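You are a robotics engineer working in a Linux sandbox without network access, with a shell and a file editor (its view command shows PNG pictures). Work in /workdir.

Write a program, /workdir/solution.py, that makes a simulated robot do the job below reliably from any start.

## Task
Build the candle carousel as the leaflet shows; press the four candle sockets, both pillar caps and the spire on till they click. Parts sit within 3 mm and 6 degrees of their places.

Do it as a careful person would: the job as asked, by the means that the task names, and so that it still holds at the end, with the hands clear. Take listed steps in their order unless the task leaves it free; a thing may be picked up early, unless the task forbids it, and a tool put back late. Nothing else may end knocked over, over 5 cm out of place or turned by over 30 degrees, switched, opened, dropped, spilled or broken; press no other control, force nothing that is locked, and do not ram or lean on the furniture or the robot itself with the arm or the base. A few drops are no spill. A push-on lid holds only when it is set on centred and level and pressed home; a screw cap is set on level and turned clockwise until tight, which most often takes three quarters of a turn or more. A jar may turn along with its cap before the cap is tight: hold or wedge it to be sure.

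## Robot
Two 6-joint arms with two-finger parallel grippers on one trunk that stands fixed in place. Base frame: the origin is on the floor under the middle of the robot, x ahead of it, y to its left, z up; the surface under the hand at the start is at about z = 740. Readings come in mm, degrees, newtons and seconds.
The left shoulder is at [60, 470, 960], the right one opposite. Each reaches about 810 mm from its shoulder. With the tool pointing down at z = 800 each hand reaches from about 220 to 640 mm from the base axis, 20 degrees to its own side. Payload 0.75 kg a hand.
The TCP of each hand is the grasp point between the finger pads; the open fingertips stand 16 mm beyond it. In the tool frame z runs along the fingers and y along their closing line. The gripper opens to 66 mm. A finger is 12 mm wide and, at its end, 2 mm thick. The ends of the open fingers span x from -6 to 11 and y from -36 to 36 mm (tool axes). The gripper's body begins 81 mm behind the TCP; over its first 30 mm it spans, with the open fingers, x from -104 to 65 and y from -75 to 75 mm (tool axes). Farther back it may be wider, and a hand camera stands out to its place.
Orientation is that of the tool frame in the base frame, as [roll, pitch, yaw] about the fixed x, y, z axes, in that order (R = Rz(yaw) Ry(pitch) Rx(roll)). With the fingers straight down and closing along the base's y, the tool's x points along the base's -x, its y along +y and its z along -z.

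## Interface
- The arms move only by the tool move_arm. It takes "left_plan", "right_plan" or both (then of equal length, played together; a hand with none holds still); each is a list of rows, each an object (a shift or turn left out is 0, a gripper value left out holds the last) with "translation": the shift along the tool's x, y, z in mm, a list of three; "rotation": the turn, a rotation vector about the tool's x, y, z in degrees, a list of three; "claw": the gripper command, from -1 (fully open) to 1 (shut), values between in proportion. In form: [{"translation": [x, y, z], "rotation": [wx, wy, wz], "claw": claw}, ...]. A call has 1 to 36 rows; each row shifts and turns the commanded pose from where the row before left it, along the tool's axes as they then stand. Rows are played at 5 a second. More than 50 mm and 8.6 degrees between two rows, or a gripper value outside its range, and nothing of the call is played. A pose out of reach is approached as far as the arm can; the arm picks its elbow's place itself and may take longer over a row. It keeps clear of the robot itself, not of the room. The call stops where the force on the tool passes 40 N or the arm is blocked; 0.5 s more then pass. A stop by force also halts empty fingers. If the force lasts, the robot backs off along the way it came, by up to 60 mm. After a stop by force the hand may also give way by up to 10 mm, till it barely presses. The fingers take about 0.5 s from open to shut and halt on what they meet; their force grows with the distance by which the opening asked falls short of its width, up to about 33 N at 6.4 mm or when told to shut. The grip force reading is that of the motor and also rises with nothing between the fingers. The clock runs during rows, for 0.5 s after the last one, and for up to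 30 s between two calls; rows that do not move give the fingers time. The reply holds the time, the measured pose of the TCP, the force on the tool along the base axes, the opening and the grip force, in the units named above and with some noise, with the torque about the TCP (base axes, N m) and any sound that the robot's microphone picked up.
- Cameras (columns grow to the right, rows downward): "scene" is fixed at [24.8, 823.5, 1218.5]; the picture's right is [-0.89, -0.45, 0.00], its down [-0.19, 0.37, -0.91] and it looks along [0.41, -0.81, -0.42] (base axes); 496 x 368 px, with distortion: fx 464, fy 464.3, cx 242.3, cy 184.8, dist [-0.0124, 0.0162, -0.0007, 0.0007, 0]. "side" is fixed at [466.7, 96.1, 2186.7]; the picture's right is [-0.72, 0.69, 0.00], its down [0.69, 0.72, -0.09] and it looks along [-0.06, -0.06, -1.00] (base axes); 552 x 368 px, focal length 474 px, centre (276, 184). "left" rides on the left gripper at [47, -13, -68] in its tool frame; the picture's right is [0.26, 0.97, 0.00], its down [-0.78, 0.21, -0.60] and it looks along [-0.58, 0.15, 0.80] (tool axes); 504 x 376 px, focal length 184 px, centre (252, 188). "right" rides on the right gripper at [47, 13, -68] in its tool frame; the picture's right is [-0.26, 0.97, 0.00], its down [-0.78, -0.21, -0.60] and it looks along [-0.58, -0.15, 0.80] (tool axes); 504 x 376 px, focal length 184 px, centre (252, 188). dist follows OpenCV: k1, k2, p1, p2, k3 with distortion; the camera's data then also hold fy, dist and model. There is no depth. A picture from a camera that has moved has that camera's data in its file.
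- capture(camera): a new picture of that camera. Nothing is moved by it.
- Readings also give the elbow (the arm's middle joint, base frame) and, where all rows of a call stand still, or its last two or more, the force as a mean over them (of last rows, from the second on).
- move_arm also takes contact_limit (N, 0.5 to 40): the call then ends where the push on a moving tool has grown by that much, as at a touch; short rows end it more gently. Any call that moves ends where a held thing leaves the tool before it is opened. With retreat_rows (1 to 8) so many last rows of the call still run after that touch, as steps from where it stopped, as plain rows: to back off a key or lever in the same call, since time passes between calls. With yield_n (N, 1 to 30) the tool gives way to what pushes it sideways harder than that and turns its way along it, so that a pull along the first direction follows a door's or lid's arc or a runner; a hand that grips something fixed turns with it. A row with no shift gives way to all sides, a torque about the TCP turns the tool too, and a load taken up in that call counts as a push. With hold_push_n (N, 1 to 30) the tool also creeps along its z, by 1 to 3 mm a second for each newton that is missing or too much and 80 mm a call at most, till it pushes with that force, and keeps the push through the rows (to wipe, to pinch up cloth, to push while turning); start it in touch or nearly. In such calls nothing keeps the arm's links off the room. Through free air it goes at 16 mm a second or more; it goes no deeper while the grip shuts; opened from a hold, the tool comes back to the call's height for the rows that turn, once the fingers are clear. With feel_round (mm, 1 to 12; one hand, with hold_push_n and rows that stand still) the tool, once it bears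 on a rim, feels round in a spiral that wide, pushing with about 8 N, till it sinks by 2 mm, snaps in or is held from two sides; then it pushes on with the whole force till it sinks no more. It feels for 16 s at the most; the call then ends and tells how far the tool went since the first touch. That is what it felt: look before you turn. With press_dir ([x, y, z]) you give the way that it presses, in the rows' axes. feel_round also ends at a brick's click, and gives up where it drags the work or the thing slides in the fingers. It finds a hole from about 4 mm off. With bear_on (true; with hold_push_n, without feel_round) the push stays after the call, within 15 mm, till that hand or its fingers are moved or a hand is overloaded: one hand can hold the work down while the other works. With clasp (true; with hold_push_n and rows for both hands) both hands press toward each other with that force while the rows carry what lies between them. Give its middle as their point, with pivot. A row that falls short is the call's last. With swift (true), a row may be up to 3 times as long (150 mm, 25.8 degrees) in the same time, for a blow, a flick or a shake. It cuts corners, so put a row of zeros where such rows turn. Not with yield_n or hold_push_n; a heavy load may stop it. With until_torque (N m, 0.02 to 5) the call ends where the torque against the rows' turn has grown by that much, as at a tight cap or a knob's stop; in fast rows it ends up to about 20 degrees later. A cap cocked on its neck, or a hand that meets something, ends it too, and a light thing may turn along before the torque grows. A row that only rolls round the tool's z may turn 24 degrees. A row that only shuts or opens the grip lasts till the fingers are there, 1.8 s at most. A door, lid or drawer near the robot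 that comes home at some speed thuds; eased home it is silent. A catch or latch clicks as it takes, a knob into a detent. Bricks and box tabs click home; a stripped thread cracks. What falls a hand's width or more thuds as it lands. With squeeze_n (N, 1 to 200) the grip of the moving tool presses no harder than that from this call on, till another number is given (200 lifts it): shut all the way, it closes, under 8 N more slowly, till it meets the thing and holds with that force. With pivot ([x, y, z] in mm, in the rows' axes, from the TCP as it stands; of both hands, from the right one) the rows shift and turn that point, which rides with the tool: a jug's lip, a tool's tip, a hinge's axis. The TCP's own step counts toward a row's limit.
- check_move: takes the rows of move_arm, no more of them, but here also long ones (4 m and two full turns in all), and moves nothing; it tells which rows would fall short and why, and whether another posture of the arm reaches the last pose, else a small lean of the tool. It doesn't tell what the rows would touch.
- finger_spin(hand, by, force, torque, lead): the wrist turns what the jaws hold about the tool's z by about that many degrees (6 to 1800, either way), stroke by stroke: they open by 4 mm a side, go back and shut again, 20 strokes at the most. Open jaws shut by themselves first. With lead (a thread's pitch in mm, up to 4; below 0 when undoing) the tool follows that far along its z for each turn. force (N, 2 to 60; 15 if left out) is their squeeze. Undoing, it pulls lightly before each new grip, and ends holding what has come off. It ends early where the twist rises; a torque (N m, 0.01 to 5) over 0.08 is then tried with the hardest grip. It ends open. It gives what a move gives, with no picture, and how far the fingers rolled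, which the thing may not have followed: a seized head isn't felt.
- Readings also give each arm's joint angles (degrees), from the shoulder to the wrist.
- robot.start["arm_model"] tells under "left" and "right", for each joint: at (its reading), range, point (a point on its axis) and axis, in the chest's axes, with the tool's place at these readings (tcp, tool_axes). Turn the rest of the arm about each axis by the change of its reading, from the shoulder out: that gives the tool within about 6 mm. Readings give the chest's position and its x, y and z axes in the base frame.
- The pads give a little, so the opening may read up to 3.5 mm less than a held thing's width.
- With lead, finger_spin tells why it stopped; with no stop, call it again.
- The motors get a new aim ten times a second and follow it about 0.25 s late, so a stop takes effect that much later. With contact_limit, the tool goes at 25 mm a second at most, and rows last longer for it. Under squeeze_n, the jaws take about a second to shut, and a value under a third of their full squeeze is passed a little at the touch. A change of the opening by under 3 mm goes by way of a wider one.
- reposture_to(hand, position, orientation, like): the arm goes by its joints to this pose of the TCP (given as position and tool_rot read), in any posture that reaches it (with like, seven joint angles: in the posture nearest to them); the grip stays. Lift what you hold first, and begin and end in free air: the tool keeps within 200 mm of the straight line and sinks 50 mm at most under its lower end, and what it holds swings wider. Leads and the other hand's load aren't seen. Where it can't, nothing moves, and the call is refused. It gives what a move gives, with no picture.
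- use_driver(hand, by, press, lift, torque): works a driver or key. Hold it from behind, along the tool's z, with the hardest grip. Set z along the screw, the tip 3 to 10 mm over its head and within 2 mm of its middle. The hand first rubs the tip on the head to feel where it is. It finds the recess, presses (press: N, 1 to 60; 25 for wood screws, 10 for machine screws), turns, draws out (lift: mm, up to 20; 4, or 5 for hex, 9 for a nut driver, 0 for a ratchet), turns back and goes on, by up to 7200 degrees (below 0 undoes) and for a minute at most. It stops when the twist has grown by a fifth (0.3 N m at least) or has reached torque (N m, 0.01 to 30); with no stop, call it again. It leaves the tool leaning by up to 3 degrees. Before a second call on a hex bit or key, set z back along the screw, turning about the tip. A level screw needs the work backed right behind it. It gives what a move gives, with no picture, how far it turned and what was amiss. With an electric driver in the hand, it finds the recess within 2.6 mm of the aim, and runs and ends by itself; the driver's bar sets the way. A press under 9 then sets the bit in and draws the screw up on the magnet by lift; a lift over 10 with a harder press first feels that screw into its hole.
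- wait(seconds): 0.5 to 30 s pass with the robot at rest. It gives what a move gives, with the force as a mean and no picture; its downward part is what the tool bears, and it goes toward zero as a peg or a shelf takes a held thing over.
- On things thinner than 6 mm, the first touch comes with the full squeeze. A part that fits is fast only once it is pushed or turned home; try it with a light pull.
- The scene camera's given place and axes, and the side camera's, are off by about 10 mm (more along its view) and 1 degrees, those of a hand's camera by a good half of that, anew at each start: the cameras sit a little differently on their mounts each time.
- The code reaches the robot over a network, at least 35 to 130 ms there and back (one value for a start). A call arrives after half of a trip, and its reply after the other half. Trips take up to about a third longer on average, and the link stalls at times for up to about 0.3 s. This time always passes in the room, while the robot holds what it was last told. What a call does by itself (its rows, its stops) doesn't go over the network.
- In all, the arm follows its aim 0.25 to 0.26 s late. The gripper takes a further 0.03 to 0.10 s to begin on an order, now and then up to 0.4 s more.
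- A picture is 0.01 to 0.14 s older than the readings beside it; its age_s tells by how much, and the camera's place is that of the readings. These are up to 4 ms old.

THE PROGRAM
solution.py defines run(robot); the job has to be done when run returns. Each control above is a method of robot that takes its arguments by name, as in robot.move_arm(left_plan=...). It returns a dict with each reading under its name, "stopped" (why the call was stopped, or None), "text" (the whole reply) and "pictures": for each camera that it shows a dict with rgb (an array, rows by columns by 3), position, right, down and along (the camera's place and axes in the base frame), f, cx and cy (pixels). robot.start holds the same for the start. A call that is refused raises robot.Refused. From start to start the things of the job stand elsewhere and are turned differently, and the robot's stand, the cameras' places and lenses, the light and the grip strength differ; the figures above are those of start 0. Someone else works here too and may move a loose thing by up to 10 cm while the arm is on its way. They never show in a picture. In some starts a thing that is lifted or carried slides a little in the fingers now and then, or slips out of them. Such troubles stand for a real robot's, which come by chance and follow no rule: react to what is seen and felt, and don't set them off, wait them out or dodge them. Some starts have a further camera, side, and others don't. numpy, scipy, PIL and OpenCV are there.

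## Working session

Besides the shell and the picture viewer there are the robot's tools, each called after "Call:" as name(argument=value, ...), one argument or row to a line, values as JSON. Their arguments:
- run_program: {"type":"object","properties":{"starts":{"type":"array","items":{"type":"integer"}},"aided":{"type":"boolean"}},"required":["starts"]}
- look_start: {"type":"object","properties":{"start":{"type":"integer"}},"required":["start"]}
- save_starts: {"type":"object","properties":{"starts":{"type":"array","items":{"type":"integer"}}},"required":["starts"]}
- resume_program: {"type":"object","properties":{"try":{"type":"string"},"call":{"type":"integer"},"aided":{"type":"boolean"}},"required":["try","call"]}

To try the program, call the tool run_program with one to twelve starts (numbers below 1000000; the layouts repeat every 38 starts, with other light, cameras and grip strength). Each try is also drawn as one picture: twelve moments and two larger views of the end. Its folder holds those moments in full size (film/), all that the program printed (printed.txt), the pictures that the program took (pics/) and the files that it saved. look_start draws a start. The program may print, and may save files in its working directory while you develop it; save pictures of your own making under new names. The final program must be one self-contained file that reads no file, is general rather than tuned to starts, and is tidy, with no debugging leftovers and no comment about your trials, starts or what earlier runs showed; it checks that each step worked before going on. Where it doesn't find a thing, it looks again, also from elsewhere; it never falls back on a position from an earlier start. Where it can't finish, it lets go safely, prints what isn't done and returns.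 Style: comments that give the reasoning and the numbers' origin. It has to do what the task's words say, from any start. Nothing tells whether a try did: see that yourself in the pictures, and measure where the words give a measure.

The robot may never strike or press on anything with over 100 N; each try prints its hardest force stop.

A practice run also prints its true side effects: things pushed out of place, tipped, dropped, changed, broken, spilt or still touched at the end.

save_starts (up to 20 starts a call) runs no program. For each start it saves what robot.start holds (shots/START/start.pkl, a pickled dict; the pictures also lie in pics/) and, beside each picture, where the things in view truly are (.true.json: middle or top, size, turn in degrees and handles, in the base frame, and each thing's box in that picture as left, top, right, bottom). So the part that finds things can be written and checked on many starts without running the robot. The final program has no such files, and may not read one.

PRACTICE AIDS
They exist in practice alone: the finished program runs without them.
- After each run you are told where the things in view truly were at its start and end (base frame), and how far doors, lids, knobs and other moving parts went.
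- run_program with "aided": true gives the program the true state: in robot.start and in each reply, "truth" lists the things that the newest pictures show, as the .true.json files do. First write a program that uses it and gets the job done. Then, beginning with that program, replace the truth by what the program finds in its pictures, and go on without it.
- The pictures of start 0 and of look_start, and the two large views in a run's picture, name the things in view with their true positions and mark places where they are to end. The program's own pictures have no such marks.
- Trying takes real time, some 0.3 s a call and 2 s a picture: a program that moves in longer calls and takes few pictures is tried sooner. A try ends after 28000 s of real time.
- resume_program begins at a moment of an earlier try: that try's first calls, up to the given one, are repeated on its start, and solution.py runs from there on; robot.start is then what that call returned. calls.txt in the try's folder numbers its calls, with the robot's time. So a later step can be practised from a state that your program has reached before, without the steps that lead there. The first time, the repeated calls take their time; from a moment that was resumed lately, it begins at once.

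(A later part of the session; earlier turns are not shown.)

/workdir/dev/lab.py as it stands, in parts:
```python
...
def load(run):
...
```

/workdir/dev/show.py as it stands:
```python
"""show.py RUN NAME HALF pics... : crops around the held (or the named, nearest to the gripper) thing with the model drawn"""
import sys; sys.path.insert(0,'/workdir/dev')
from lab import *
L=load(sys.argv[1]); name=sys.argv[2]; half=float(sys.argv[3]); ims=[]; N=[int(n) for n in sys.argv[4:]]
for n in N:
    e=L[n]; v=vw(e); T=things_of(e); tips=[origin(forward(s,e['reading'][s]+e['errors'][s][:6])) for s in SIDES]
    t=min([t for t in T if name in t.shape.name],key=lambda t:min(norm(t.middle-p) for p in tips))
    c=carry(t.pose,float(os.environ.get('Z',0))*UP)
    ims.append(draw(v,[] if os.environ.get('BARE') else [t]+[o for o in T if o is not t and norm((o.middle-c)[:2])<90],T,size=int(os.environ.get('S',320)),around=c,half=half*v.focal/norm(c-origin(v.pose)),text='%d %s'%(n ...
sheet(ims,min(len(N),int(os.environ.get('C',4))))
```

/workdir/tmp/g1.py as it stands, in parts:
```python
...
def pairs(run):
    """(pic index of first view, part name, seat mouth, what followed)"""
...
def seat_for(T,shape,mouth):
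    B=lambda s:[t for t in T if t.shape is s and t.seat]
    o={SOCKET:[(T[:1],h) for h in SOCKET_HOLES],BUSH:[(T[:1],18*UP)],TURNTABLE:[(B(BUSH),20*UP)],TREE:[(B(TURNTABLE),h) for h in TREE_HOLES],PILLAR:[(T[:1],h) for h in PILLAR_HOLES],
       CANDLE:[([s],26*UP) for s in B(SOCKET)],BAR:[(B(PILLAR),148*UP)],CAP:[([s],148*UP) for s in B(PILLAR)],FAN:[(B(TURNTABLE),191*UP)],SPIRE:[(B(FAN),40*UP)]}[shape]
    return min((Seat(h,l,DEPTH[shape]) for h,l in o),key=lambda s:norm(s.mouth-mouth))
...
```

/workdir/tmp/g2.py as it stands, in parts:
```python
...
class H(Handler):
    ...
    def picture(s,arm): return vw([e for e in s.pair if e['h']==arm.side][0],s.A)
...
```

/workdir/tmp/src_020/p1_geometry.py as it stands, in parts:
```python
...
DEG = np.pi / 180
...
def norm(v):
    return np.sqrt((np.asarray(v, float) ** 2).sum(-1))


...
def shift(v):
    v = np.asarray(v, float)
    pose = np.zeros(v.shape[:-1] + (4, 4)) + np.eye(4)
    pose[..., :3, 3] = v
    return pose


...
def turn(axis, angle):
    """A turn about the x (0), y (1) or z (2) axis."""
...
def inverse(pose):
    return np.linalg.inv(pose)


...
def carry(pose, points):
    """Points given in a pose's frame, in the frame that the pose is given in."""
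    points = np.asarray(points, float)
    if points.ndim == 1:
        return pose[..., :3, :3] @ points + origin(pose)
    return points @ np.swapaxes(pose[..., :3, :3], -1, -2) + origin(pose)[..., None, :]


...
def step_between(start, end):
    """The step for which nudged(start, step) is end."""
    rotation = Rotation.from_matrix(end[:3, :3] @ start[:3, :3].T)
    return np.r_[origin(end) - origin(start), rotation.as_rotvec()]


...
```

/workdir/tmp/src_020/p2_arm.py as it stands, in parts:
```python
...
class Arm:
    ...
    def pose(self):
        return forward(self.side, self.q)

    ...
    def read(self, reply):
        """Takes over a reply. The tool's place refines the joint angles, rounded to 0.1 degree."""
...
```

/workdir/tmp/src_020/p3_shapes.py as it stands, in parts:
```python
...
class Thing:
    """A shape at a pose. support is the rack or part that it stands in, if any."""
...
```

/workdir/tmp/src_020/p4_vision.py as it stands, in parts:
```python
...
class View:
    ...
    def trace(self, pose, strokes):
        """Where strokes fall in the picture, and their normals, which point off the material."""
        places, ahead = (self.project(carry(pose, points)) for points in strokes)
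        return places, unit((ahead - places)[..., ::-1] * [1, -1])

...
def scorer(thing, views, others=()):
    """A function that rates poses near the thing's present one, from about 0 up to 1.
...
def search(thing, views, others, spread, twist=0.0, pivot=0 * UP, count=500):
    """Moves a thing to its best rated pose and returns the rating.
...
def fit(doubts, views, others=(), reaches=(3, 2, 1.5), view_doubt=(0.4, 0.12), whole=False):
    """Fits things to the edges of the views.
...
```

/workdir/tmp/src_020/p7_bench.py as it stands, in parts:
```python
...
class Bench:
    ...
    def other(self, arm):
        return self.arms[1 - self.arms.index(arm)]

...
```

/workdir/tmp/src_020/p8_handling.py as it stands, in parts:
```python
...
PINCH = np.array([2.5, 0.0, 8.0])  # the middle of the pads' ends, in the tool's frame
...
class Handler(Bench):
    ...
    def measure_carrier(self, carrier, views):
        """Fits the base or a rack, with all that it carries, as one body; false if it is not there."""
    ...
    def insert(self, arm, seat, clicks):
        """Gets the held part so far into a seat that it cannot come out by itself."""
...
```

```bash
cd /workdir && cat src/p4_vision.py; cat dev/lab.py
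```

```text
# ---------------------------------------------------------------------------
# Vision. Only the hand cameras are used. A thing is found by scoring guesses of
# its pose, and measured by fitting its edges to those of the pictures.
# ---------------------------------------------------------------------------
GAMMA = 2.4  # the lens blurs light, not pixel values, so edges are measured in light


def camera_mount(side, errors):
    """A hand camera's pose in the tool's frame: as specified, then off by errors[6:]."""
    s = SIDES[side]
    axes = [[0.25608 * s, -0.77573, -0.57678], [0.96666, 0.20552 * s, 0.15276 * s], [0, -0.59667, 0.80249]]
    return nudged(shift([47.6, -12.65 * s, -67.85]) @ spin(Rotation.from_matrix(axes).as_rotvec()), errors[6:])


def camera_pose(side, reading, errors):
    return forward(side, reading + errors[:6]) @ camera_mount(side, errors)


def packed(image):
    """An image of values from -1 to 1 in half the memory, as sample() takes it."""
    return (image * 32767).astype(np.int16)


def sample(image, pixels):
    """An integer image's values, as shares of their range, at any pixels; zero outside of it."""
    flat = pixels.reshape(-1, 2).astype(np.float32)
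    padded = np.resize(flat, (len(flat) // 1024 + 1, 1024, 2))
    values = cv2.remap(image, padded, None, cv2.INTER_LINEAR) / np.float32(np.iinfo(image.dtype).max)
    return values.reshape((-1,) + image.shape[2:])[:len(flat)].reshape(pixels.shape[:-1] + image.shape[2:])


def hidden(eye, points, solids, grow=0.0):
    """Which points lie in or behind one of the solids, each grown by so many mm."""
    if len(solids) == 0:
        return np.zeros(len(points), bool)
    start = (solids[..., :3] @ eye + solids[..., 3] - grow).T.astype(np.float32)
    rate = (np.swapaxes(solids[..., :3], 0, 1) @ (points - eye).T).astype(np.float32) + 1e-9
    crossing = -start[..., None] / rate
    enter = np.where(rate < 0, crossing, 0).max(0, initial=0)
    leave = np.where(rate > 0, crossing, 1).min(0, initial=1)
    return (enter < leave).any(0)


def in_the_way(things, eye, middle, size):
    """The solids of those things that may hide something of a ball from an eye."""
    solids = [np.zeros((0, PLANES, 4))]
    for thing in things:
        along = np.clip((thing.middle - eye) @ (middle - eye) / norm(middle - eye) ** 2, 0, 1)
        if norm(eye + along * (middle - eye) - thing.middle) < thing.shape.size + size:
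            solids.append(thing.solids)
    return np.concatenate(solids)


def ramp(value, zero, one):
    return np.clip((value - zero) / (one - zero), 0, 1)


class View:
    """One picture of a hand camera, with where both arms stood for it."""

    def __init__(self, arm, picture, arms):
        self.arm, self.reading = arm, arm.reading.copy()
        self.hands = [(other, other.reading.copy(), round(other.opening)) for other in arms]
        self.rgb = np.ascontiguousarray(picture["rgb"], np.uint8)
        self.focal = picture["f"]
        self.centre = np.array([picture["cx"], picture["cy"]]) - 0.5
        self.light = packed(cv2.GaussianBlur(((self.rgb + np.float32(10)) / 265) ** GAMMA, (0, 0), 0.6))
        self.recalibrate()

    def recalibrate(self):
        self.pose = camera_pose(self.arm.side, self.reading, self.arm.errors)
        solids = []
        for arm, reading, opening in self.hands:
            pieces = hand_shape(arm.side, opening)[0] @ inverse(forward(arm.side, reading + arm.errors[:6]))
            solids.append(pieces[:2] if arm is self.arm else pieces)
        self.fingers = np.concatenate(solids)
        vars(self).pop("coverage", None)

    def project(self, points):
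        local = (points - origin(self.pose)) @ self.pose[:3, :3]
        return local[..., :2] / np.maximum(local[..., 2:], 1e-3) * self.focal + self.centre

    def shows(self, points, margin=1.5):
        """Which points are in the picture and not behind a hand."""
        inside = (abs(self.project(points) - self.centre) < self.centre - 5).all(-1)
        inside[inside] = ~hidden(origin(self.pose), points[inside], self.fingers, margin)
        return inside

    def coverage(self):
        """Which cells of the table's grid this view shows."""
        coarse = GRID[::2, ::2] + 15 * UP
        shown = self.shows(coarse.reshape(-1, 3), 3).reshape(coarse.shape[:2])
        return shown.repeat(2, 0).repeat(2, 1)[:GRID.shape[0], :GRID.shape[1]]

    def grain(self):
        """Per pixel the doubled angle of the colour gradient, as a vector of length 0 to 1."""
        logs = cv2.GaussianBlur(np.log(self.rgb + np.float32(25)), (0, 0), 1.0)
        dx, dy = (cv2.Sobel(logs, -1, *order, scale=1 / 8) for order in ((1, 0), (0, 1)))
        xx, yy, xy = (dx * dx).mean(2), (dy * dy).mean(2), (dx * dy).mean(2)
        strongest = cv2.dilate(xx + yy, np.ones((3, 3)))
        return packed(np.dstack([xx - yy, 2 * xy]) / (0.5 * (xx + yy + strongest) + 0.015 ** 2)[..., None])

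    def colours(self):
        """Per material, how well each pixel's colour fits, with the table top as the white."""
        table = box_corners(np.arange(300, 900, 15), np.arange(-600, 601, 15), [TABLE])
        smooth = cv2.GaussianBlur(self.rgb, (0, 0), 0.7)
        seen = np.log(np.r_[255 * sample(smooth, self.project(table[self.shows(table)])), np.full((20, 3), 180)] + 4)
        whiteness = seen.mean(1) - 3 * np.ptp(seen, axis=1)
        white = np.median(seen[whiteness >= np.percentile(whiteness, 60)], axis=0)
        red, green, blue = (np.log(plane + np.float32(4)) - float(w) for plane, w in zip(cv2.split(smooth), white))
        redness, yellowness, lightness = red - green, green - blue, (red + green) / 2
        warm = ramp(redness, 0.04, 0.12) * ramp(redness, 0.75, 0.55)
        neutral = ramp(np.hypot(redness, yellowness), 0.25, 0.12)
        # The bush is as white as the table; only the shade in its bore and on its wall tells.
        shade = cv2.dilate(cv2.morphologyEx(lightness, cv2.MORPH_BLACKHAT, np.ones((21, 21))) * neutral,
                           np.ones((5, 5)))
        fits = {
            "red": ramp(redness - yellowness.clip(0), 0.35, 0.65),
            "green": ramp(redness, -0.12, -0.3) * ramp(yellowness, 0, 0.1),
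            "brass": ramp(yellowness - 0.5 * redness, 0.3, 0.55) * ramp(redness, -0.05, 0.05),
            "wood": warm * ramp(yellowness, 0.12, 0.25) * ramp(yellowness, 0.9, 0.65) * ramp(lightness, -1.1, -0.65),
            "dark": warm * ramp(yellowness, 0.7, 0.5) * ramp(lightness, -0.35, -0.6),
            "white": neutral * ramp(shade, 0.05, 0.3),
            "table": neutral * ramp(lightness, -0.5, -0.25),
        }
        return {name: (255 * share).astype(np.uint8) for name, share in fits.items()}

    def colour_of(self, names):
        return np.maximum.reduce([self.colours[name] for name in names])

    def outline(self, thing, others=(), pixels=2.5):
        """The edge samples of a thing that this view shows, about so many pixels apart.

        Returns short strokes along the edges in the thing's frame, their weights and
        whether a twist moves them.
        """
        eye, shape = origin(self.pose), thing.shape
        spacing = pixels * max(norm(thing.middle - eye) / self.focal, shape.size / 80)
        rows = shape.edges(carry(inverse(thing.pose), eye), spacing)
        rows = rows[self.shows(carry(thing.pose, rows[:, :3]))]
        points = carry(thing.pose, rows[:, :3])
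        blockers = in_the_way([other for other in others if other is not thing], eye, thing.middle, shape.size)
        # Solids have no bores; the last 3 mm of a ray are spared for edges just inside one.
        rows = rows[~(hidden(eye, points + 3 * unit(eye - points), thing.solids, -0.15)
                      | hidden(eye, points, blockers, 0.3))]
        strokes = np.array([rows[:, :3], rows[:, :3] + 0.1 * rows[:, 3:6]])
        places, normals = self.trace(thing.pose, strokes)
        inward = self.project(carry(thing.pose, rows[:, :3] + 0.1 * rows[:, 6:9])) - places
        strokes[1] -= 0.2 * rows[:, 3:6] * ((normals * inward).sum(1) > 0)[:, None]
        return strokes, rows[:, 9], rows[:, 10] > 0

    def trace(self, pose, strokes):
        """Where strokes fall in the picture, and their normals, which point off the material."""
        places, ahead = (self.project(carry(pose, points)) for points in strokes)
        return places, unit((ahead - places)[..., ::-1] * [1, -1])

    def nearest_edges(self, places, normals, reach):
        """Along each normal, the offset (pixels) and the clarity (0 to 1) of the likeliest edge."""
        offsets = np.arange(-reach - 1, reach + 1.01, 0.5)
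        line = places[:, None] + offsets[:, None] * normals[:, None]
        aside = 0.8 * normals[:, None, ::-1] * [1, -1]
        values = sum(sample(self.light, np.clip(line + k * aside, 0, 2 * self.centre)) for k in (-1, 0, 1))
        slope = norm(values[:, 2:] - values[:, :-2])
        before, here, after = slope[:, :-2], slope[:, 1:-1], slope[:, 2:]
        contrast = here / norm(values[:, 2:-2]) / GAMMA
        clarity = contrast ** 2 / (contrast ** 2 + 0.045 ** 2) * ((here > before) & (here >= after))
        merit = clarity * np.sqrt(here / (here.max(1, keepdims=True) + 1e-6)) * np.exp(-(offsets[2:-2] / reach) ** 2)
        best = np.arange(len(places)), merit.argmax(1)
        between = (after - before)[best] / np.maximum(2 * (2 * here - before - after)[best], 1e-6)
        return offsets[2:-2][best[1]] + 0.5 * np.clip(between, -1, 1), clarity[best]


def scorer(thing, views, others=()):
    """A function that rates poses near the thing's present one, from about 0 up to 1.

    An edge sample counts where the picture has an edge of its direction with the thing's
    colour on the inner side. The added count keeps a few lucky samples from rating high.
    """
    prepared = [(view, view.colour_of(thing.shape.colours), *view.outline(thing, others, 3.5)) for view in views]
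    total = 8 + sum(weights.sum() for _, _, _, weights, _ in prepared)

    def rate(poses, twists):
        score = np.zeros(len(poses))
        for view, colour, strokes, weights, twisting in prepared:
            for chosen, frames in ((twisting, poses @ turn(2, twists)), (~twisting, poses)):
                if chosen.any():
                    places, normals = view.trace(frames, strokes[:, chosen])
                    grain, x, y = sample(view.grain, places), normals[..., 0], normals[..., 1]
                    agreement = grain[..., 0] * (x * x - y * y) + grain[..., 1] * 2 * x * y
                    score += agreement * (0.3 + 0.7 * sample(colour, places - 1.8 * normals)) @ weights[chosen]
        return score / total
    return rate


def search(thing, views, others, spread, twist=0.0, pivot=0 * UP, count=500):
    """Moves a thing to its best rated pose and returns the rating.

    It may go by spread (three shifts, three turns about pivot) and twist about its own axis.
    """
    rate, start = scorer(thing, views, others), thing.pose @ shift(pivot)
    spread = np.r_[spread, twist]
    random = np.random.default_rng(0)
    guesses = np.r_[np.zeros((1, 7)), random.uniform(-1, 1, (count, 7))]
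    for scatter in (0.2, 0.1, 0.05, 0.025, 0):
        steps = guesses * spread
        poses = nudged(start, steps[:, :6]) @ shift(-pivot)
        scores = rate(poses, steps[:, 6])
        order = np.argsort(0.01 * norm(guesses[:, :6] * (spread[:6] > 0)) ** 2 - scores)
        guesses = np.repeat(guesses[order[:6]], 25, 0)
        guesses[1:] += random.normal(0, scatter, guesses[1:].shape)
    thing.pose = poses[order[0]] @ turn(2, steps[order[0], 6])
    return scores[order[0]]


def fit(doubts, views, others=(), reaches=(3, 2, 1.5), view_doubt=(0.4, 0.12), whole=False):
    """Fits things to the edges of the views.

    doubts maps a thing to (expected pose, pivot, six standard deviations about that pivot).
    What stands in a thing goes along with it; with whole, its edges count as the thing's own.
    The first view is the reference. Each other one may be off by view_doubt (mm, degrees),
    and keeps its corrected pose.
    Returns how much of each thing was confirmed (0 to 1), and the fit's information matrix.
    """
    things = list(doubts)
    groups = [[thing] + riders(thing, [other for other in others if other not in doubts]) for thing in things]
    counted = [(i, member) for i, group in enumerate(groups) for member in (group if whole else group[:1])]
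    expected = [pose @ shift(pivot) for pose, pivot, _ in doubts.values()] + [view.pose for view in views]
    deviations = np.concatenate([np.maximum(d, 1e-5) for _, _, d in doubts.values()]
                                + [np.full(6, 1e-5)]
                                + [np.repeat([view_doubt[0], view_doubt[1] * DEG], 3)] * (len(views) - 1))
    for reach in reaches:
        matches = []
        for (i, thing), (k, view) in itertools.product(counted, enumerate(views, len(things))):
            strokes, weights, _ = view.outline(thing, others, 4 if whole else 2.5)
            if len(weights):
                places, normals = view.trace(thing.pose, strokes)
                offsets, clarity = view.nearest_edges(places, normals, reach)
                edges = places + offsets[:, None] * normals
                matches.append((i, k, thing, view, strokes[0], normals, edges, weights, clarity))
        for _ in range(4):
            frames = [thing.pose @ shift(doubts[thing][1]) for thing in things] + [view.pose for view in views]
            matrix = np.diag(deviations ** -2.0)
            pull = matrix @ np.concatenate([step_between(a, b) for a, b in zip(frames, expected)])
            confirmed, shown = np.zeros(len(things)), np.full(len(things), 4.0)
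            for i, k, thing, view, local, normals, edges, weights, clarity in matches:
                points = carry(thing.pose, local)
                places = view.project(points)
                misses = ((edges - places) * normals).sum(1)
                slopes = ((view.project(points + 0.01 * np.eye(3)[:, None]) - places) * normals).sum(2).T / 0.01
                rows = np.zeros((len(points), len(frames), 6))
                for index, sign in ((i, 1), (k, -1)):
                    rows[:, index] = sign * np.c_[slopes, np.cross(points - origin(frames[index]), slopes)]
                rows = rows.reshape(len(points), -1)
                trust = weights * clarity / (1 + (misses / (0.45 * reach)) ** 2) ** 2 / 0.6 ** 2
                matrix += rows.T @ (rows * trust[:, None])
                pull += rows.T @ (trust * misses)
                confirmed[i] += weights @ ((abs(misses) < 0.9) * ramp(clarity, 0.1, 0.4))
                shown[i] += weights.sum()
            steps = np.linalg.solve(matrix, pull).reshape(-1, 6)
            for group, frame, step in zip(groups, frames, steps):
                change = nudged(frame, step) @ inverse(frame)
                for member in group:
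                    member.pose = change @ member.pose
            for view, step in zip(views, steps[len(things):]):
                view.pose = nudged(view.pose, step)
    return confirmed / shown, matrix

"""offline helpers: from lab import *"""
import os; os.environ['OMP_NUM_THREADS']='1'; os.environ['OPENBLAS_NUM_THREADS']='1'
import glob,pickle,sys,time
for _f in sorted(glob.glob('/workdir/src/p*.py')): exec(compile(open(_f).read(),_f,'exec'))
np.set_printoptions(precision=2,suppress=True,linewidth=200)
def TRACE(*a): print(*[('%.2f'%x if isinstance(x,float) else x) for x in a])
class FA:
    def __init__(s,side,errors=None): s.side=side; s.errors=np.zeros(12) if errors is None else errors; s.reading=np.array([0,0,90,0,90,0.])*DEG; s.opening=66; s.held=None; s.grip=None
    q=Arm.q; pose=Arm.pose; mirrored=Arm.mirrored
    clicked=False
    def read(s,r): Arm.read(s,r)
def arms0():
    return {'left':FA('left',np.r_[np.array([-0.551,0.133,0.039,0.532,-1.469,0.675])*DEG,-4.4,1.15,1.0,0,0,0]),
            'right':FA('right',np.r_[np.array([0.122,-0.026,0.591,-0.53,-0.914,1.23])*DEG,-.87,2.64,.73,np.array([-.52,-.36,.06])*DEG])}
def view_of(e,arms):
    for s,a in arms.items():
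        if 'reading' in e: a.reading=e['reading'][s]; a.opening=e['w'][s]
        elif 'q' in e: a.reading=e['q'][s]-arms0()[s].errors[:6]; a.opening=e['w'][s]
        else: a.read(e['last'])
    return View(arms[e['h']],e['pics'][e['h']],list(arms.values()))
def draw(view,things,others=None,size=480,around=None,half=None,text=''):
    P=[view.outline(t,others if others is not None else things) for t in things]
    U=[view.trace(t.pose,p[0])[0] for t,p in zip(things,P)]
    if around is None:
        u=U[0] if len(U[0]) else np.array([[0,0],[504,376]]); c=(u.min(0)+u.max(0))/2; h=half or np.ptp(u,axis=0).max()/2*1.15+6
    else: c=view.project(np.array(around,float)) if len(around)==3 else np.array(around,float); h=half
    s=size/(2*h); A=np.array([[-s,0,size/2+s*c[0]],[0,-s,size/2+s*c[1]]])
    im=cv2.warpAffine((255*(view.rgb[...,::-1]/255)**.75).astype(np.uint8),A,(size,size),flags=cv2.INTER_CUBIC)
    for k,u in enumerate(U):
        for x in u@A[:,:2].T+A[:,2]: cv2.circle(im,(int(x[0]*4),int(x[1]*4)),4,[(255,255,0),(255,0,255),(0,255,0),(255,80,0)][k%4],-1,cv2.LINE_AA,2)
    cv2.putText(im,text,(4,14),0,.45,(0,0,255)); return im
def sheet(ims,cols,out='/workdir/tmp/a.png'):
    ims=list(ims)
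    while len(ims)%cols: ims.append(ims[0]*0)
    cv2.imwrite(out,np.vstack([np.hstack(ims[k:k+cols]) for k in range(0,len(ims),cols)]))
def fitshape(make,x0,groups,sig=3.,vd=(.4,.12),iters=4,reach=2,verbose=True):
    """groups: list of (thing, views, doubt6[, others]); returns params (last = edge bias px is printed only)"""
    x=np.array(x0,float); n=len(x); init=[g[0].pose.copy() for g in groups]
    for it in range(iters):
        sh=make(*x); alt=[make(*(x+.25*e)) for e in np.eye(n)]
        H=np.diag(np.r_[np.ones(n)/np.square(sig),1e6]); g=H@np.r_[x0-x,0]; R=[]
        for (t,V,d,*O),p0 in zip(groups,init):
            O=O[0] if O else []
            t.shape=sh
            for v in V: v.recalibrate()
            fit({t:(p0,0*UP,d)},V,O,(reach+1,reach),vd); rows=[];res=[];W=[]
            for k,v in enumerate(V):
                s,w,_=v.outline(t,O,1.5)
                if len(w)<3: continue
                u,nn=v.trace(t.pose,s); off,cl=v.nearest_edges(u,nn,reach); J=np.zeros((len(u),n+7+6*len(V)))
                for j,a in enumerate(alt):
                    u2,n2=v.trace(t.pose,v.outline(Thing(a,t.pose),[],.4)[0])
                    D=((u[:,None]-u2)**2).sum(2)+30*(1-nn@n2.T); m=D.argmin(1); J[:,j]=((u2[m]-u)*(n2[m]+nn)/2).sum(1)/.25; cl=cl*(D.min(1)<1.5)
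                P=carry(t.pose,s[0]); sl=((v.project(P+.01*np.eye(3)[:,None])-u)*nn).sum(2).T/.01; J[:,n]=1
                J[:,n+1:n+7]=np.c_[sl,np.cross(P-origin(t.pose),sl)]; J[:,n+7+6*k:n+13+6*k]=np.c_[sl,np.cross(P-origin(v.pose),sl)]
                rows.append(J);res.append(off);W.append(w*cl/(1+(off/(.4*reach))**2)**2/.36)
            J=np.vstack(rows);r=np.concatenate(res);W=np.concatenate(W); R.append(r[W>.1])
            A=J.T@(J*W[:,None])+np.diag(np.r_[np.zeros(n+1),np.maximum(d,1e-5)**-2.,np.tile(np.repeat([vd[0],vd[1]*DEG],3),len(V))**-2.]); b=J.T@(W*r)
            S=np.linalg.solve(A[n+1:,n+1:],np.c_[A[n+1:,:n+1],b[n+1:]]); H+=A[:n+1,:n+1]-A[:n+1,n+1:]@S[:,:-1]; g+=b[:n+1]-A[:n+1,n+1:]@S[:,-1]
        x+=np.linalg.solve(H,g)[:n]; H2=H.copy(); H2[n,n]-=1e6-1
    if verbose: print(sh.name,x,'+-',np.sqrt(np.diag(inverse(H)))[:n],'mad %.3f'%np.median(abs(np.concatenate(R))),'bias %.2f'%np.linalg.solve(H2,g)[n])
    for g in groups: g[0].shape=make(*x)
    return x
SH={s.name:s for s in list(globals().values()) if isinstance(s,Shape)}
def load(run):
    d=glob.glob(f'/workdir/runs/{run}')[0]; f=open(d+'/log.pkl','rb'); L=[]
    try:
        while True: L.append(pickle.load(f))
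    except EOFError: pass
    P=sorted([p for p in glob.glob(d+'/pics/*.png') if not os.path.basename(p).startswith('000_')],key=lambda p:int(os.path.basename(p).split('_')[0]))
    assert len(P)==len(L),(len(P),len(L))
    for e,p in zip(L,P): e['file']=p
    return L
def vw(e,arms=None):
    if arms is None: arms={s:FA(s,e['errors'][s]) for s in SIDES}
    for s,a in arms.items(): a.reading=e['reading'][s]; a.opening=e['w'][s]
    return View(arms[e['h']],dict(e['cam'],rgb=cv2.imread(e['file'])[...,::-1]),list(arms.values()))
def things_of(e): return [Thing(SH[n],p) for n,p in e['things']]
def truth(start):
    import json
    return json.load(open(f'/workdir/shots/{start%38}/pics/000_scene.true.json'))['things']
def moves(run):
    f=open(glob.glob(f'/workdir/runs/{run}')[0]+'/moves.pkl','rb'); L=[]
    try:
        while True: L.append(pickle.load(f))
    except EOFError: return L
def plan_view(things,text='',s=.6):
    im=np.full((int(620*s),int(1200*s),3),255,np.uint8)
    for t in things:
        p=t.skin; u=np.c_[600-p[:,1],820-p[:,0]]*s
        cv2.polylines(im,[cv2.convexHull(u.astype(np.int32))],True,dict(red=(0,0,220),green=(0,140,0),brass=(0,160,200),wood=(80,130,170),dark=(20,40,80),white=(200,120,120))[t.shape.colours[0]],1)
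    cv2.putText(im,text,(4,14),0,.5,(0,0,0)); im[-1]=0; im[:,-1]=0; return im
```

```bash
cd /workdir && cat tmp/g2.py | head -40; S=480 Z=30 python dev/show.py 020_start191 candle 60 114 115 && cp tmp/a.png tmp/b1.png && BARE=1 S=480 Z=30 python dev/show.py 020_start191 candle 60 114 115 && python -c "
import cv2,numpy as np
cv2.imwrite('tmp/a.png',np.vstack([cv2.imread('tmp/b1.png'),cv2.imread('tmp/a.png')]))"
```

```text
import sys; sys.path.insert(0,'/workdir/tmp')
from g1 import *
import lab, g1
g1.DEPTH[TREE]=6
LOG=[]; lab.TRACE=lambda *a: LOG.append(a)
class H(Handler):
    def __init__(s,e):
        s.things,held=scene(e); s.base=s.things[0]; s.arms=[FA(x,e['errors'][x]) for x in SIDES]; s.A={a.side:a for a in s.arms}
        for t in s.things: t.built=bool(t.seat)
        for t in s.things:
            if t.shape in STOCK:
                for o in s.things:
                    if not o.support and any(o.shape is sh and norm(origin(o.pose-t.pose@sl))<12 for sh,sl in STOCK[t.shape]): o.support=t
        for a in s.arms:
            a.reading=e['reading'][a.side]
            if e['grip'][a.side]: a.held=s.things[e['grip'][a.side][0]]; a.grip=e['grip'][a.side][1]; a.held.pose=a.pose@a.grip
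    def picture(s,arm): return vw([e for e in s.pair if e['h']==arm.side][0],s.A)
    def watch(s,*a): pass
run=sys.argv[1]; L=load(run); n=0; last=None; out=''
for l in open(f'/workdir/runs/{run}/trace.txt'):
    B=re.findall(r'\[([-\d. ]+)\]',l)
    if l.startswith('MOVE'):
        print(out); name=re.match(r'MOVE (.*) (left|right)',l); side=name.group(2); name=name.group(1); mouth=np.array(B[-1].split(),float); src=np.array(B[0].split(),float); out=name[-6:]; last=1
    if l.startswith('  #'): n=int(l.split()[0][1:])
    if l.startswith('  shut') and last:
        for k in (n-1,n):
            h=H(L[k]); part=min([t for t in h.things if t.shape.name==name],key=lambda t:norm(origin(t.pose)-src)); v=vw(L[k],h.A); LOG.clear()
            if k<n:
                if part.support: ok=h.measure_carrier(carrier_of(part),[v]); out+=' carrier %.2f'%LOG[-1][-1]
            else: ok=h.measure(part,[v],9); out+=' grab %s %.2f %.2f |'%('' if ok else 'FAIL',LOG[-1][2],LOG[-1][4])
    if l.startswith('PLACED'):
        h=H(L[n]); h.pair=L[n-1:n+1]; part=min([t for t in h.things if t.shape.name==name],key=lambda t:norm((origin(t.pose)-mouth)[:2])); LOG.clear()
        if part.seat:
            part.built=False
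            try: ok=h.sits_right(h.A[side],part)
            except Lost: ok='LOST'
            out+=' sits %s c%.2f %s off %s lean %.1f'%(ok,LOG[0][-1],LOG[-1][2].round() if ok!='LOST' else '',(origin(part.pose)-part.seat.home).round(1),lean(part.pose)/DEG)
print(out)
```

View /workdir/tmp/a.png

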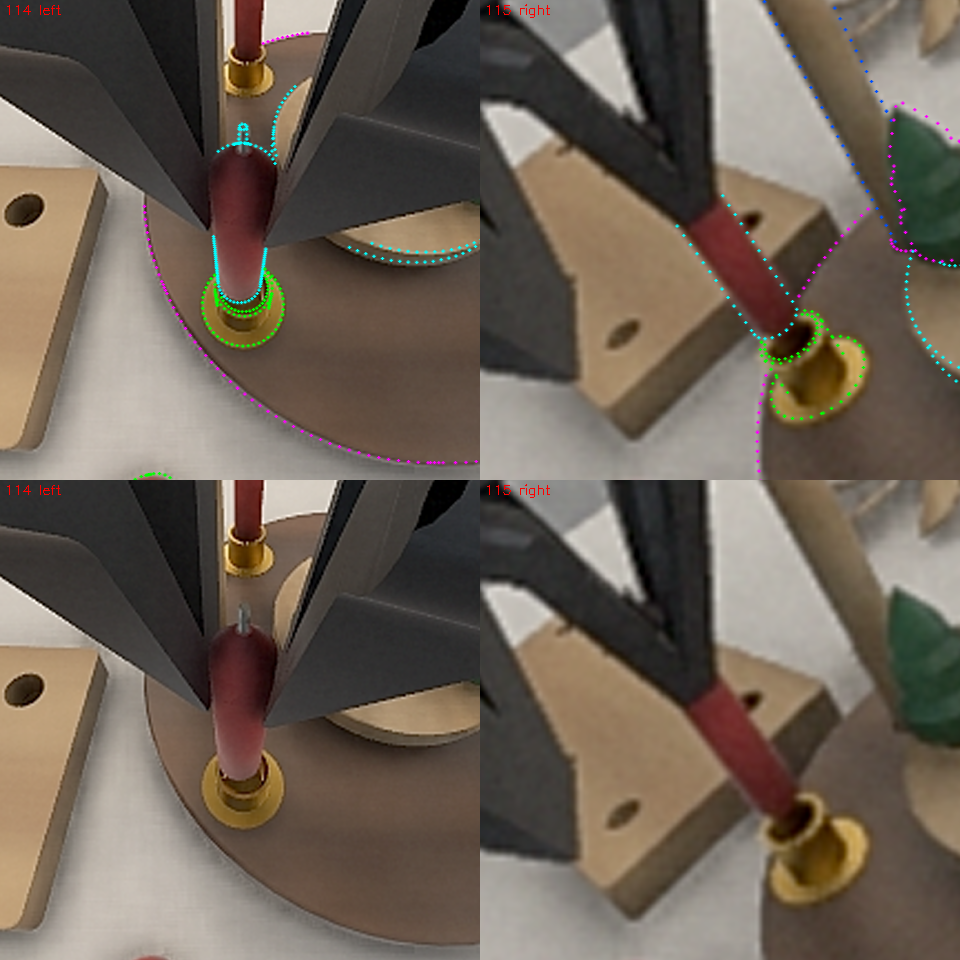

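```bash
cd /workdir && cat > tmp/gs.py <<'E'
import glob,re,numpy as np,collections
rows=[]
for f in sorted(glob.glob('/workdir/runs/01[6-9]_*/trace.txt')+glob.glob('/workdir/runs/020_*/trace.txt')):
    run=f.split('/')[-2]; name=None; n=0; tr=None;k=0
    for l in open(f):
        if l.startswith('MOVE'): name=re.match(r'MOVE (.*) (left|right)',l).group(1); k=0
        if l.startswith('  #'): n=int(l.split()[0][1:])
        if l.startswith('   trials'): tr=[float(x) for x in re.findall(r'-?[\d.]+',l)]
        if l.startswith('   gauge'):
            B=re.findall(r'\[([-\d. ]+)\]',l)
            if len(B)==3:
                d=np.array(B[2].split(),float); rows.append((run,n,name,k,float(l.split()[1]),float(B[0].split()[0]),d,tr)); k+=1
print(len(rows))
by=collections.defaultdict(list)
for r in rows: by[r[2]].append((r[4],r[5]))
for k,v in by.items():
    v=np.array(v); print(k,len(v),np.percentile(v[:,0],[0,1,5,50]).round(2),np.percentile(v[:,1],[0,1,5,50]).round(0))
for r in rows:
    if np.linalg.norm(r[6][:3])>4.5 or np.linalg.norm(r[6][3:5])>7 or (r[7] and len(r[7])>1) or r[5]<60: print(*r[:6],r[6],r[7] and r[7][0],r[7] and len(r[7]))
E
python tmp/gs.py
```

```text
1911
candle socket 343 [0.3  0.31 0.34 0.42] [57. 69. 71. 83.]
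bush 73 [0.47 0.47 0.48 0.53] [89. 89. 90. 94.]
turntable 99 [0.45 0.46 0.47 0.62] [81. 82. 84. 90.]
tree 220 [0.3  0.36 0.39 0.44] [77. 81. 83. 88.]
pillar 269 [0.22 0.23 0.25 0.35] [77. 80. 82. 89.]
candle 371 [0.3  0.32 0.34 0.45] [37. 61. 74. 87.]
cross bar 204 [0.38 0.39 0.43 0.51] [71. 75. 77. 85.]
pillar cap 170 [0.33 0.35 0.36 0.46] [74. 76. 84. 92.]
fan 68 [0.33 0.33 0.4  0.47] [59. 61. 66. 79.]
spire 94 [0.34 0.35 0.36 0.42] [73. 75. 77. 87.]
016_start101 81 tree 0 0.3 90.7 [-9.1 -0.3  7.6 -2.7  1.1 -1.8] None None
016_start101 145 pillar 17 0.44 96.6 [-4.6 -0.2 -2.4 -0.1  0.3  0.1] None None
017_start130 175 fan 0 0.46 78.5 [ 3.2  0.1  6.4 -0.7  0.6 -1.9] None None
017_start150 35 candle socket 0 0.34 56.9 [ 0.3  0.2  1.9 -0.7 -2.3  4.3] None None
017_start150 141 candle 0 0.35 88.9 [ 1.7  0.1  5.8 -0.1 -2.   0.3] None None
018_start156 151 pillar cap 2 0.42 89.7 [  0.5   0.3  -0.5   3.9 -10.6  -2.6] 41.9 1
018_start158 86 pillar 1 0.28 85.6 [-0.5 -0.  -1.2 -0.   0.3  0. ] 28.0 12
018_start160 96 pillar 0 0.23 88.9 [-1.2 -0.2  0.8  1.  -0.4  0.9] 23.5 12
018_start161 91 tree 0 0.47 92.2 [ 2.6  0.9 -0.9  5.2 -8.6 -0.4] 47.1 1
018_start165 38 candle socket 0 0.32 83.8 [ 4.2 -0.1  7.3 -0.6 -1.9  2.2] 31.9 1
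018_start170 84 pillar 0 0.27 89.2 [ 1.6  0.2 -1.9  1.3  3.3  1.8] 27.5 12
018_start170 86 pillar 1 0.28 86.2 [ 0.2 -0.   0.5 -0.8 -0.  -1. ] 28.0 12
018_start171 141 pillar cap 0 0.46 82.9 [ 1.1  1.1 -0.9  4.6 -6.8 -1.6] 45.6 1
019_start170 86 pillar 0 0.27 92.4 [ 0.4 -0.1  1.3  1.3  1.4  1.3] 26.6 12
019_start170 88 pillar 1 0.26 87.8 [-0.3 -0.1  0.1 -0.3  0.2 -0.3] 25.8 12
019_start170 90 pillar 2 0.27 85.1 [-0.   0.1 -0.6 -0.  -0.4 -0.2] 27.5 12
019_start174 106 candle 0 0.48 78.6 [ 4.3  0.5  5.1 -1.4  1.9 -0.7] 47.8 1
019_start174 108 candle 1 0.47 89.0 [-4.1 -0.2 -2.9  0.9  0.5  1.2] 47.2 1
019_start174 160 fan 0 0.41 78.5 [ 2.5  0.3  4.6 -2.6 -1.6 -3.3] 26.9 12
019_start179 38 candle socket 0 0.39 92.1 [ 3.8 -0.7  9.1  1.5  0.1 -1.3] 24.5 12
019_start179 94 pillar 0 0.35 88.8 [ 3.  -0.   3.6  0.3  0.7 -0.3] 35.1 1
019_start179 156 fan 0 0.33 76.0 [ 1.9 -0.4  7.2  2.4  0.3  5.6] 25.9 12
019_start181 100 pillar 0 0.29 86.8 [ 0.7  0.3 -0.2 -0.2  0.3 -0.9] 29.1 12
019_start181 166 fan 0 0.42 58.6 [ 0.4 -0.7  1.3  0.1  0.  -0.1] 41.5 1
019_start186 86 pillar 0 0.26 91.0 [0.6 0.4 1.3 2.2 1.8 1.8] 25.7 12
019_start186 88 pillar 1 0.25 88.5 [-0.1  0.  -0.  -0.   0.1 -0.1] 25.0 12
020_start191 115 candle 0 0.33 69.8 [ -1.5  -6.1  -4.3  -7.7 -38.5   1.1] 29.3 12
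020_start191 117 candle 1 0.46 77.2 [-13.1   1.   16.5  -2.7  -0.4  -0.2] 46.4 1
020_start191 119 candle 2 0.36 64.1 [-5.5  1.1  9.6  0.1 -1.5 -0.1] 36.1 1
020_start191 123 candle 4 0.32 67.4 [-2.9  0.9  6.2 -0.6 -3.   0.2] 31.6 1
020_start191 125 candle 5 0.38 42.5 [-2.1  4.   3.9  5.5 13.8  5.1] 27.4 12
020_start191 127 candle 6 0.32 58.7 [ 8.1 -1.5 -9.5  2.4  4.3 -0.4] 32.1 1
020_start191 129 candle 7 0.48 63.7 [-1.2  0.2  6.7  2.3  0.8 -1.5] 48.0 1
020_start191 131 candle 8 0.45 62.5 [ 7.4 -2.  -3.5 -1.2  1.   1.6] 45.3 1
020_start191 133 candle 9 0.44 37.4 [-4.  -3.   4.4 -2.   1.  -3.4] 44.2 1
020_start193 84 pillar 0 0.23 88.9 [ 3.3 -0.2  2.5 -1.7 -0.4 -2.1] 22.8 12
020_start193 86 pillar 1 0.25 87.8 [-0.1  0.   0.1  1.1 -0.4  0.8] 25.1 12
020_start196 91 pillar 0 0.26 88.1 [0.6 0.4 1.6 0.6 0.8 0.3] 25.9 12
020_start196 139 cross bar 0 0.48 84.1 [-0.3  0.4  2.4 -2.4  8.6  0.8] 22.3 12
020_start198 37 candle socket 0 0.3 72.2 [ 1.   0.2 -0.9 -0.4 -2.2 -0.4] 29.7 12
020_start200 90 pillar 0 0.33 84.0 [ 1.7 -0.3  8.4 -0.2 10.7 -0.2] 25.9 12
020_start200 92 pillar 1 0.41 89.3 [ 6.9 -0.1  4.6 -2.2  3.4 -1.5] 41.0 1
020_start207 121 candle 1 0.37 58.4 [ 0.1 -1.5 -1.2 -3.9 -0.2  2.1] 36.7 1
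```

```bash
cd /workdir && cat tmp/g1.py | head -30
```

```text
import sys,re; sys.path.insert(0,'/workdir/dev')
from lab import *
DEPTH={SOCKET:8,BUSH:10,TURNTABLE:11,TREE:4.6,PILLAR:13,CANDLE:15,BAR:18,CAP:8,FAN:40,SPIRE:8}
def pairs(run):
    """(pic index of first view, part name, seat mouth, what followed)"""
    out=[]; n=None
    for l in open(f'/workdir/runs/{run}/trace.txt'):
        B=re.findall(r'\[([-\d. ]+)\]',l)
        if l.startswith('MOVE'): name=re.match(r'MOVE (.*) (left|right)',l).group(1); mouth=np.array(B[-1].split(),float); mv=len(out)
        if l.startswith('  #'): n=int(l.split()[0][1:])
        if l.startswith('   gauge'): out.append([n-1,name,mouth,None,mv])
        if l.startswith('  lowered') and out: out[-1][3]=float(l.split()[1])
    return out
def scene(e):
    T=things_of(e); base=T[0]; base.pose=on_table(base.pose)
    held=[T[g[0]] for g in e['grip'].values() if g]
    def put(shape,hosts,local):
        s=Seat(hosts,local,DEPTH[shape]); c=[t for t in T if t.shape is shape and t not in held and norm(origin(t.pose)-s.home)<16]
        if c: t=c[0]; t.pose=standing(s.home,yaw_of(t.pose) if s.yaw is None else s.yaw); t.seat=s; t.support=hosts[0] if len(hosts)==1 else base
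        return c[:1]
    so=sum((put(SOCKET,[base],h) for h in SOCKET_HOLES),[]); bu=put(BUSH,[base],18*UP); tt=bu and put(TURNTABLE,bu,20*UP)
    pi=sum((put(PILLAR,[base],h) for h in PILLAR_HOLES),[])
    for s in so: put(CANDLE,[s],26*UP)
    for p in pi: put(CAP,[p],148*UP)
    if len(pi)==2: put(BAR,pi,148*UP)
    if tt:
        for h in TREE_HOLES: put(TREE,tt,h)
        put(FAN,tt,191*UP)
    return T,held
def seat_for(T,shape,mouth):
```

```bash
cd /workdir && sed -n 30,45p tmp/g1.py && cat > tmp/g5.py <<'E'
import sys; sys.path.insert(0,'/workdir/tmp')
src=open('/workdir/tmp/g2.py').read().split("run=sys.argv[1]")[0]; exec(src)
CASES=[('018_start160',96),('018_start170',84),('019_start174',160),('019_start179',38),('019_start179',156),('019_start186',86),('020_start191',115),('020_start193',84),('020_start196',139),('020_start198',37),('020_start200',90),('016_start101',81),('018_start165',38),('020_start207',121),('017_start150',35)]
def setup(run,n):
    L=load(run); p=[p for p in pairs(run) if p[0]==n-1][0]
    h=H(L[n]); h.pair=L[n-1:n+1]; arm=[a for a in h.arms if a.held][0]; part=arm.held
    return h,arm,part,seat_for(h.things,part.shape,p[2])
if __name__=='__main__':
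  for run,n in CASES:
    h,arm,part,seat=setup(run,n)
    views=[h.picture(arm),h.picture(h.other(arm))]; h.measure_carrier(h.base,views)
    pinched=carry(inverse(arm.grip),PINCH); spread=np.r_[[3.]*3,[4*DEG]*3]
    search(part,views,h.things,spread,pivot=pinched); score=search(part,views,h.things,[0,0,12,0,0,0],count=80)
    others=[t for t in h.things if t is not part]; T=[(score,part.pose)]; spread[:3]=9
    for st in arm.pose@shift(PINCH)@turn(1,np.arange(-40,41,8)*DEG)@shift(-PINCH)@arm.grip:
        pr=Thing(part.shape,st); T.append((search(pr,views,others,spread,pivot=pinched,count=1500),pr.pose))
    print(run,n,part.shape.name); P=[v.pose for v in views]
    for k in [0]+list(1+np.argsort([-t[0] for t in T[1:]])[:3]):
        for v,p in zip(views,P): v.pose=p
        pr=Thing(part.shape,T[k][1]); c,_=fit({pr:(pr.pose,pinched,[3,3,3,5*DEG,5*DEG,5*DEG*bool(part.shape.symmetry)])},views,others,(4,3,2,1.5))
        re_=scorer(pr,views,others)(pr.pose[None],np.zeros(1))[0]
        print('   ',k,'%.2f re %.2f c %.2f'%(T[k][0],re_,c[0]),(step_between(arm.grip@shift(pinched),inverse(arm.pose)@pr.pose@shift(pinched))*[1,1,1,57,57,57]).round())
E
python tmp/g5.py
```

```text
def seat_for(T,shape,mouth):
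    B=lambda s:[t for t in T if t.shape is s and t.seat]
    o={SOCKET:[(T[:1],h) for h in SOCKET_HOLES],BUSH:[(T[:1],18*UP)],TURNTABLE:[(B(BUSH),20*UP)],TREE:[(B(TURNTABLE),h) for h in TREE_HOLES],PILLAR:[(T[:1],h) for h in PILLAR_HOLES],
       CANDLE:[([s],26*UP) for s in B(SOCKET)],BAR:[(B(PILLAR),148*UP)],CAP:[([s],148*UP) for s in B(PILLAR)],FAN:[(B(TURNTABLE),191*UP)],SPIRE:[(B(FAN),40*UP)]}[shape]
    return min((Seat(h,l,DEPTH[shape]) for h,l in o),key=lambda s:norm(s.mouth-mouth))
def gauge(T,part,seat,V):
    base=T[0]
    c0=fit({base:(base.pose,18*UP,[4,4,2,.3*DEG,.3*DEG,2*DEG])},V,T,(6,4,2),(1.5,.25),whole=True)[0]
    m0=seat.mouth
    pinched=np.array(HANDLING[part.shape].pinches[0]); expected=part.pose
    sc=search(part,V,T,np.r_[[3]*3,[4*DEG]*3],pivot=pinched)
    d={part:(expected,pinched,[3,3,3,5*DEG,5*DEG,5*DEG*bool(part.shape.symmetry)])}
    for h in seat.hosts:
        d[h]=(h.pose,0*UP,[.7,.7,.5,.5*DEG,.5*DEG,20*DEG*bool(h.shape.symmetry)])
    c=fit(d,V,T,(3,2,1.5))[0]
    return np.r_[c0,c],m0
018_start160 96 pillar
    0 0.23 re 0.24 c 0.89 [-1. -0.  1.  1. -0.  1.]
    6 0.25 re 0.23 c 0.88 [-0. -0.  2.  0. -1. -0.]
    7 0.21 re 0.24 c 0.89 [-1. -0.  1. -1. -0. -1.]
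    5 0.20 re 0.24 c 0.89 [-1. -0.  1.  1. -0.  1.]
018_start170 84 pillar
    0 0.29 re 0.29 c 0.90 [ 2.  0. -2. -0.  3.  0.]
    6 0.28 re 0.28 c 0.89 [ 2.  0. -2.  1.  3.  2.]
    7 0.25 re 0.29 c 0.94 [ 2.  0. -1.  1.  3.  2.]
    8 0.17 re 0.18 c 0.57 [-2. -0.  3.  1.  7.  2.]
019_start174 160 fan
    0 0.27 re 0.29 c 0.50 [ 3.  0.  4. -3. -2. -3.]
    6 0.45 re 0.50 c 0.78 [ 2.  0.  5. -3. -2. -3.]
    5 0.35 re 0.50 c 0.78 [ 2.  0.  5. -3. -2. -3.]
    7 0.23 re 0.50 c 0.78 [ 2.  0.  5. -3. -2. -3.]
019_start179 38 candle socket
    0 0.25 re 0.46 c 0.91 [ 4. -1.  9.  1.  0. -2.]
    6 0.43 re 0.46 c 0.92 [ 4. -1.  9.  2.  0. -1.]
    7 0.38 re 0.46 c 0.92 [ 4. -1.  9.  2.  0. -1.]
    5 0.38 re 0.46 c 0.92 [ 4. -1.  9.  3.  0.  2.]
019_start179 156 fan
    0 0.26 re 0.30 c 0.48 [ 3. -1.  4. -1. -1.  4.]
    6 0.37 re 0.50 c 0.76 [ 2. -0.  6.  2.  0.  6.]
    7 0.32 re 0.50 c 0.76 [ 2. -0.  7.  2.  0.  6.]
    5 0.23 re 0.24 c 0.40 [ 3. -1.  5. -0. -6.  5.]
019_start186 86 pillar
    0 0.26 re 0.25 c 0.89 [1. 0. 1. 2. 2. 2.]
    7 0.25 re 0.26 c 0.87 [-0.  0.  0.  1.  2.  0.]
    6 0.23 re 0.25 c 0.88 [ 0.  0. -0.  1.  2. -0.]
    5 0.17 re 0.17 c 0.62 [ 2.  1. -1.  1. -4. -2.]
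020_start191 115 candle
    0 0.30 re 0.24 c 0.84 [ 1. -0. -1. -1. -2.  1.]
    1 0.37 re 0.07 c 0.38 [ -2.  -6.  -7.  -4. -37.   0.]
    4 0.36 re 0.37 c 0.68 [ 4. -2. -4. -4. -8.  2.]
    3 0.36 re 0.24 c 0.70 [ -1.  -7.  -4.  -7. -26.   2.]
020_start193 84 pillar
    0 0.23 re 0.21 c 0.87 [ 3. -0.  3. -2. -0. -2.]
    6 0.22 re 0.21 c 0.87 [ 3. -0.  3. -0. -0. -1.]
    7 0.19 re 0.21 c 0.78 [-1. -0.  2.  0.  1. -0.]
    1 0.17 re 0.16 c 0.53 [  9.  -0.   2.   1. -39.  -3.]
020_start196 139 cross bar
    0 0.21 re 0.27 c 0.45 [ 3.  1. -2. -2.  7. -1.]
    7 0.52 re 0.56 c 0.84 [-0.  0.  2. -3.  9.  1.]
    8 0.40 re 0.40 c 0.67 [-3.  2.  2. -2. 10.  1.]
    6 0.32 re 0.39 c 0.59 [ 2. -2.  6. -3.  7.  0.]
020_start198 37 candle socket
    0 0.30 re 0.26 c 0.75 [ 1.  0. -1. -0. -2. -0.]
    6 0.31 re 0.26 c 0.77 [ 1.  1. -1.  1. -2. -1.]
    5 0.26 re 0.25 c 0.73 [ 1.  0. -1.  3. -2.  2.]
    7 0.26 re 0.24 c 0.77 [ 1.  0. -1. -1.  1. -1.]
020_start200 90 pillar
    0 0.25 re 0.25 c 0.53 [ 1.  1.  1.  1.  1. -2.]
    8 0.37 re 0.38 c 0.84 [ 2. -0.  8. -0. 11. -0.]
    7 0.35 re 0.32 c 0.81 [ 0. -0.  7. -2. 11. -2.]
    9 0.33 re 0.32 c 0.77 [ 3. -0. 10. -3. 13. -2.]
016_start101 81 tree
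    0 0.07 re 0.05 c 0.49 [ 3.  1. -1.  0. -3. -1.]
    6 0.34 re 0.36 c 0.91 [-9. -0.  7. -3.  1. -2.]
    5 0.32 re 0.34 c 0.90 [-9. -0.  7.  1.  1.  2.]
    7 0.31 re 0.35 c 0.89 [-9. -0.  7. -1.  1.  1.]
018_start165 38 candle socket
    0 0.32 re 0.44 c 0.85 [ 4. -0.  7. -1. -2.  2.]
    6 0.43 re 0.45 c 0.86 [ 4. -0.  7. -1. -2.  1.]
    7 0.42 re 0.45 c 0.86 [ 4. -0.  7. -1. -2.  1.]
    5 0.39 re 0.45 c 0.86 [ 4. -0.  7. -1. -2.  2.]
020_start207 121 candle
    0 0.36 re 0.27 c 0.65 [ 1. -2. -2. -3. -0.  2.]
    6 0.34 re 0.26 c 0.66 [ 1. -2. -2. -3. -0.  2.]
    5 0.33 re 0.33 c 0.88 [ 1. -3. -0. -8. -1.  4.]
    7 0.30 re 0.27 c 0.63 [ 1. -0. -4.  3.  1. -0.]
017_start150 35 candle socket
    0 0.34 re 0.29 c 0.66 [-0.  0.  3. -1. -1.  5.]
    6 0.34 re 0.27 c 0.69 [-0.  0.  3. -3. -1.  1.]
    5 0.29 re 0.27 c 0.64 [-0.  0.  3. -2. -2.  2.]
    7 0.27 re 0.29 c 0.53 [-4.  2. 12.  2. 11. -1.]
```

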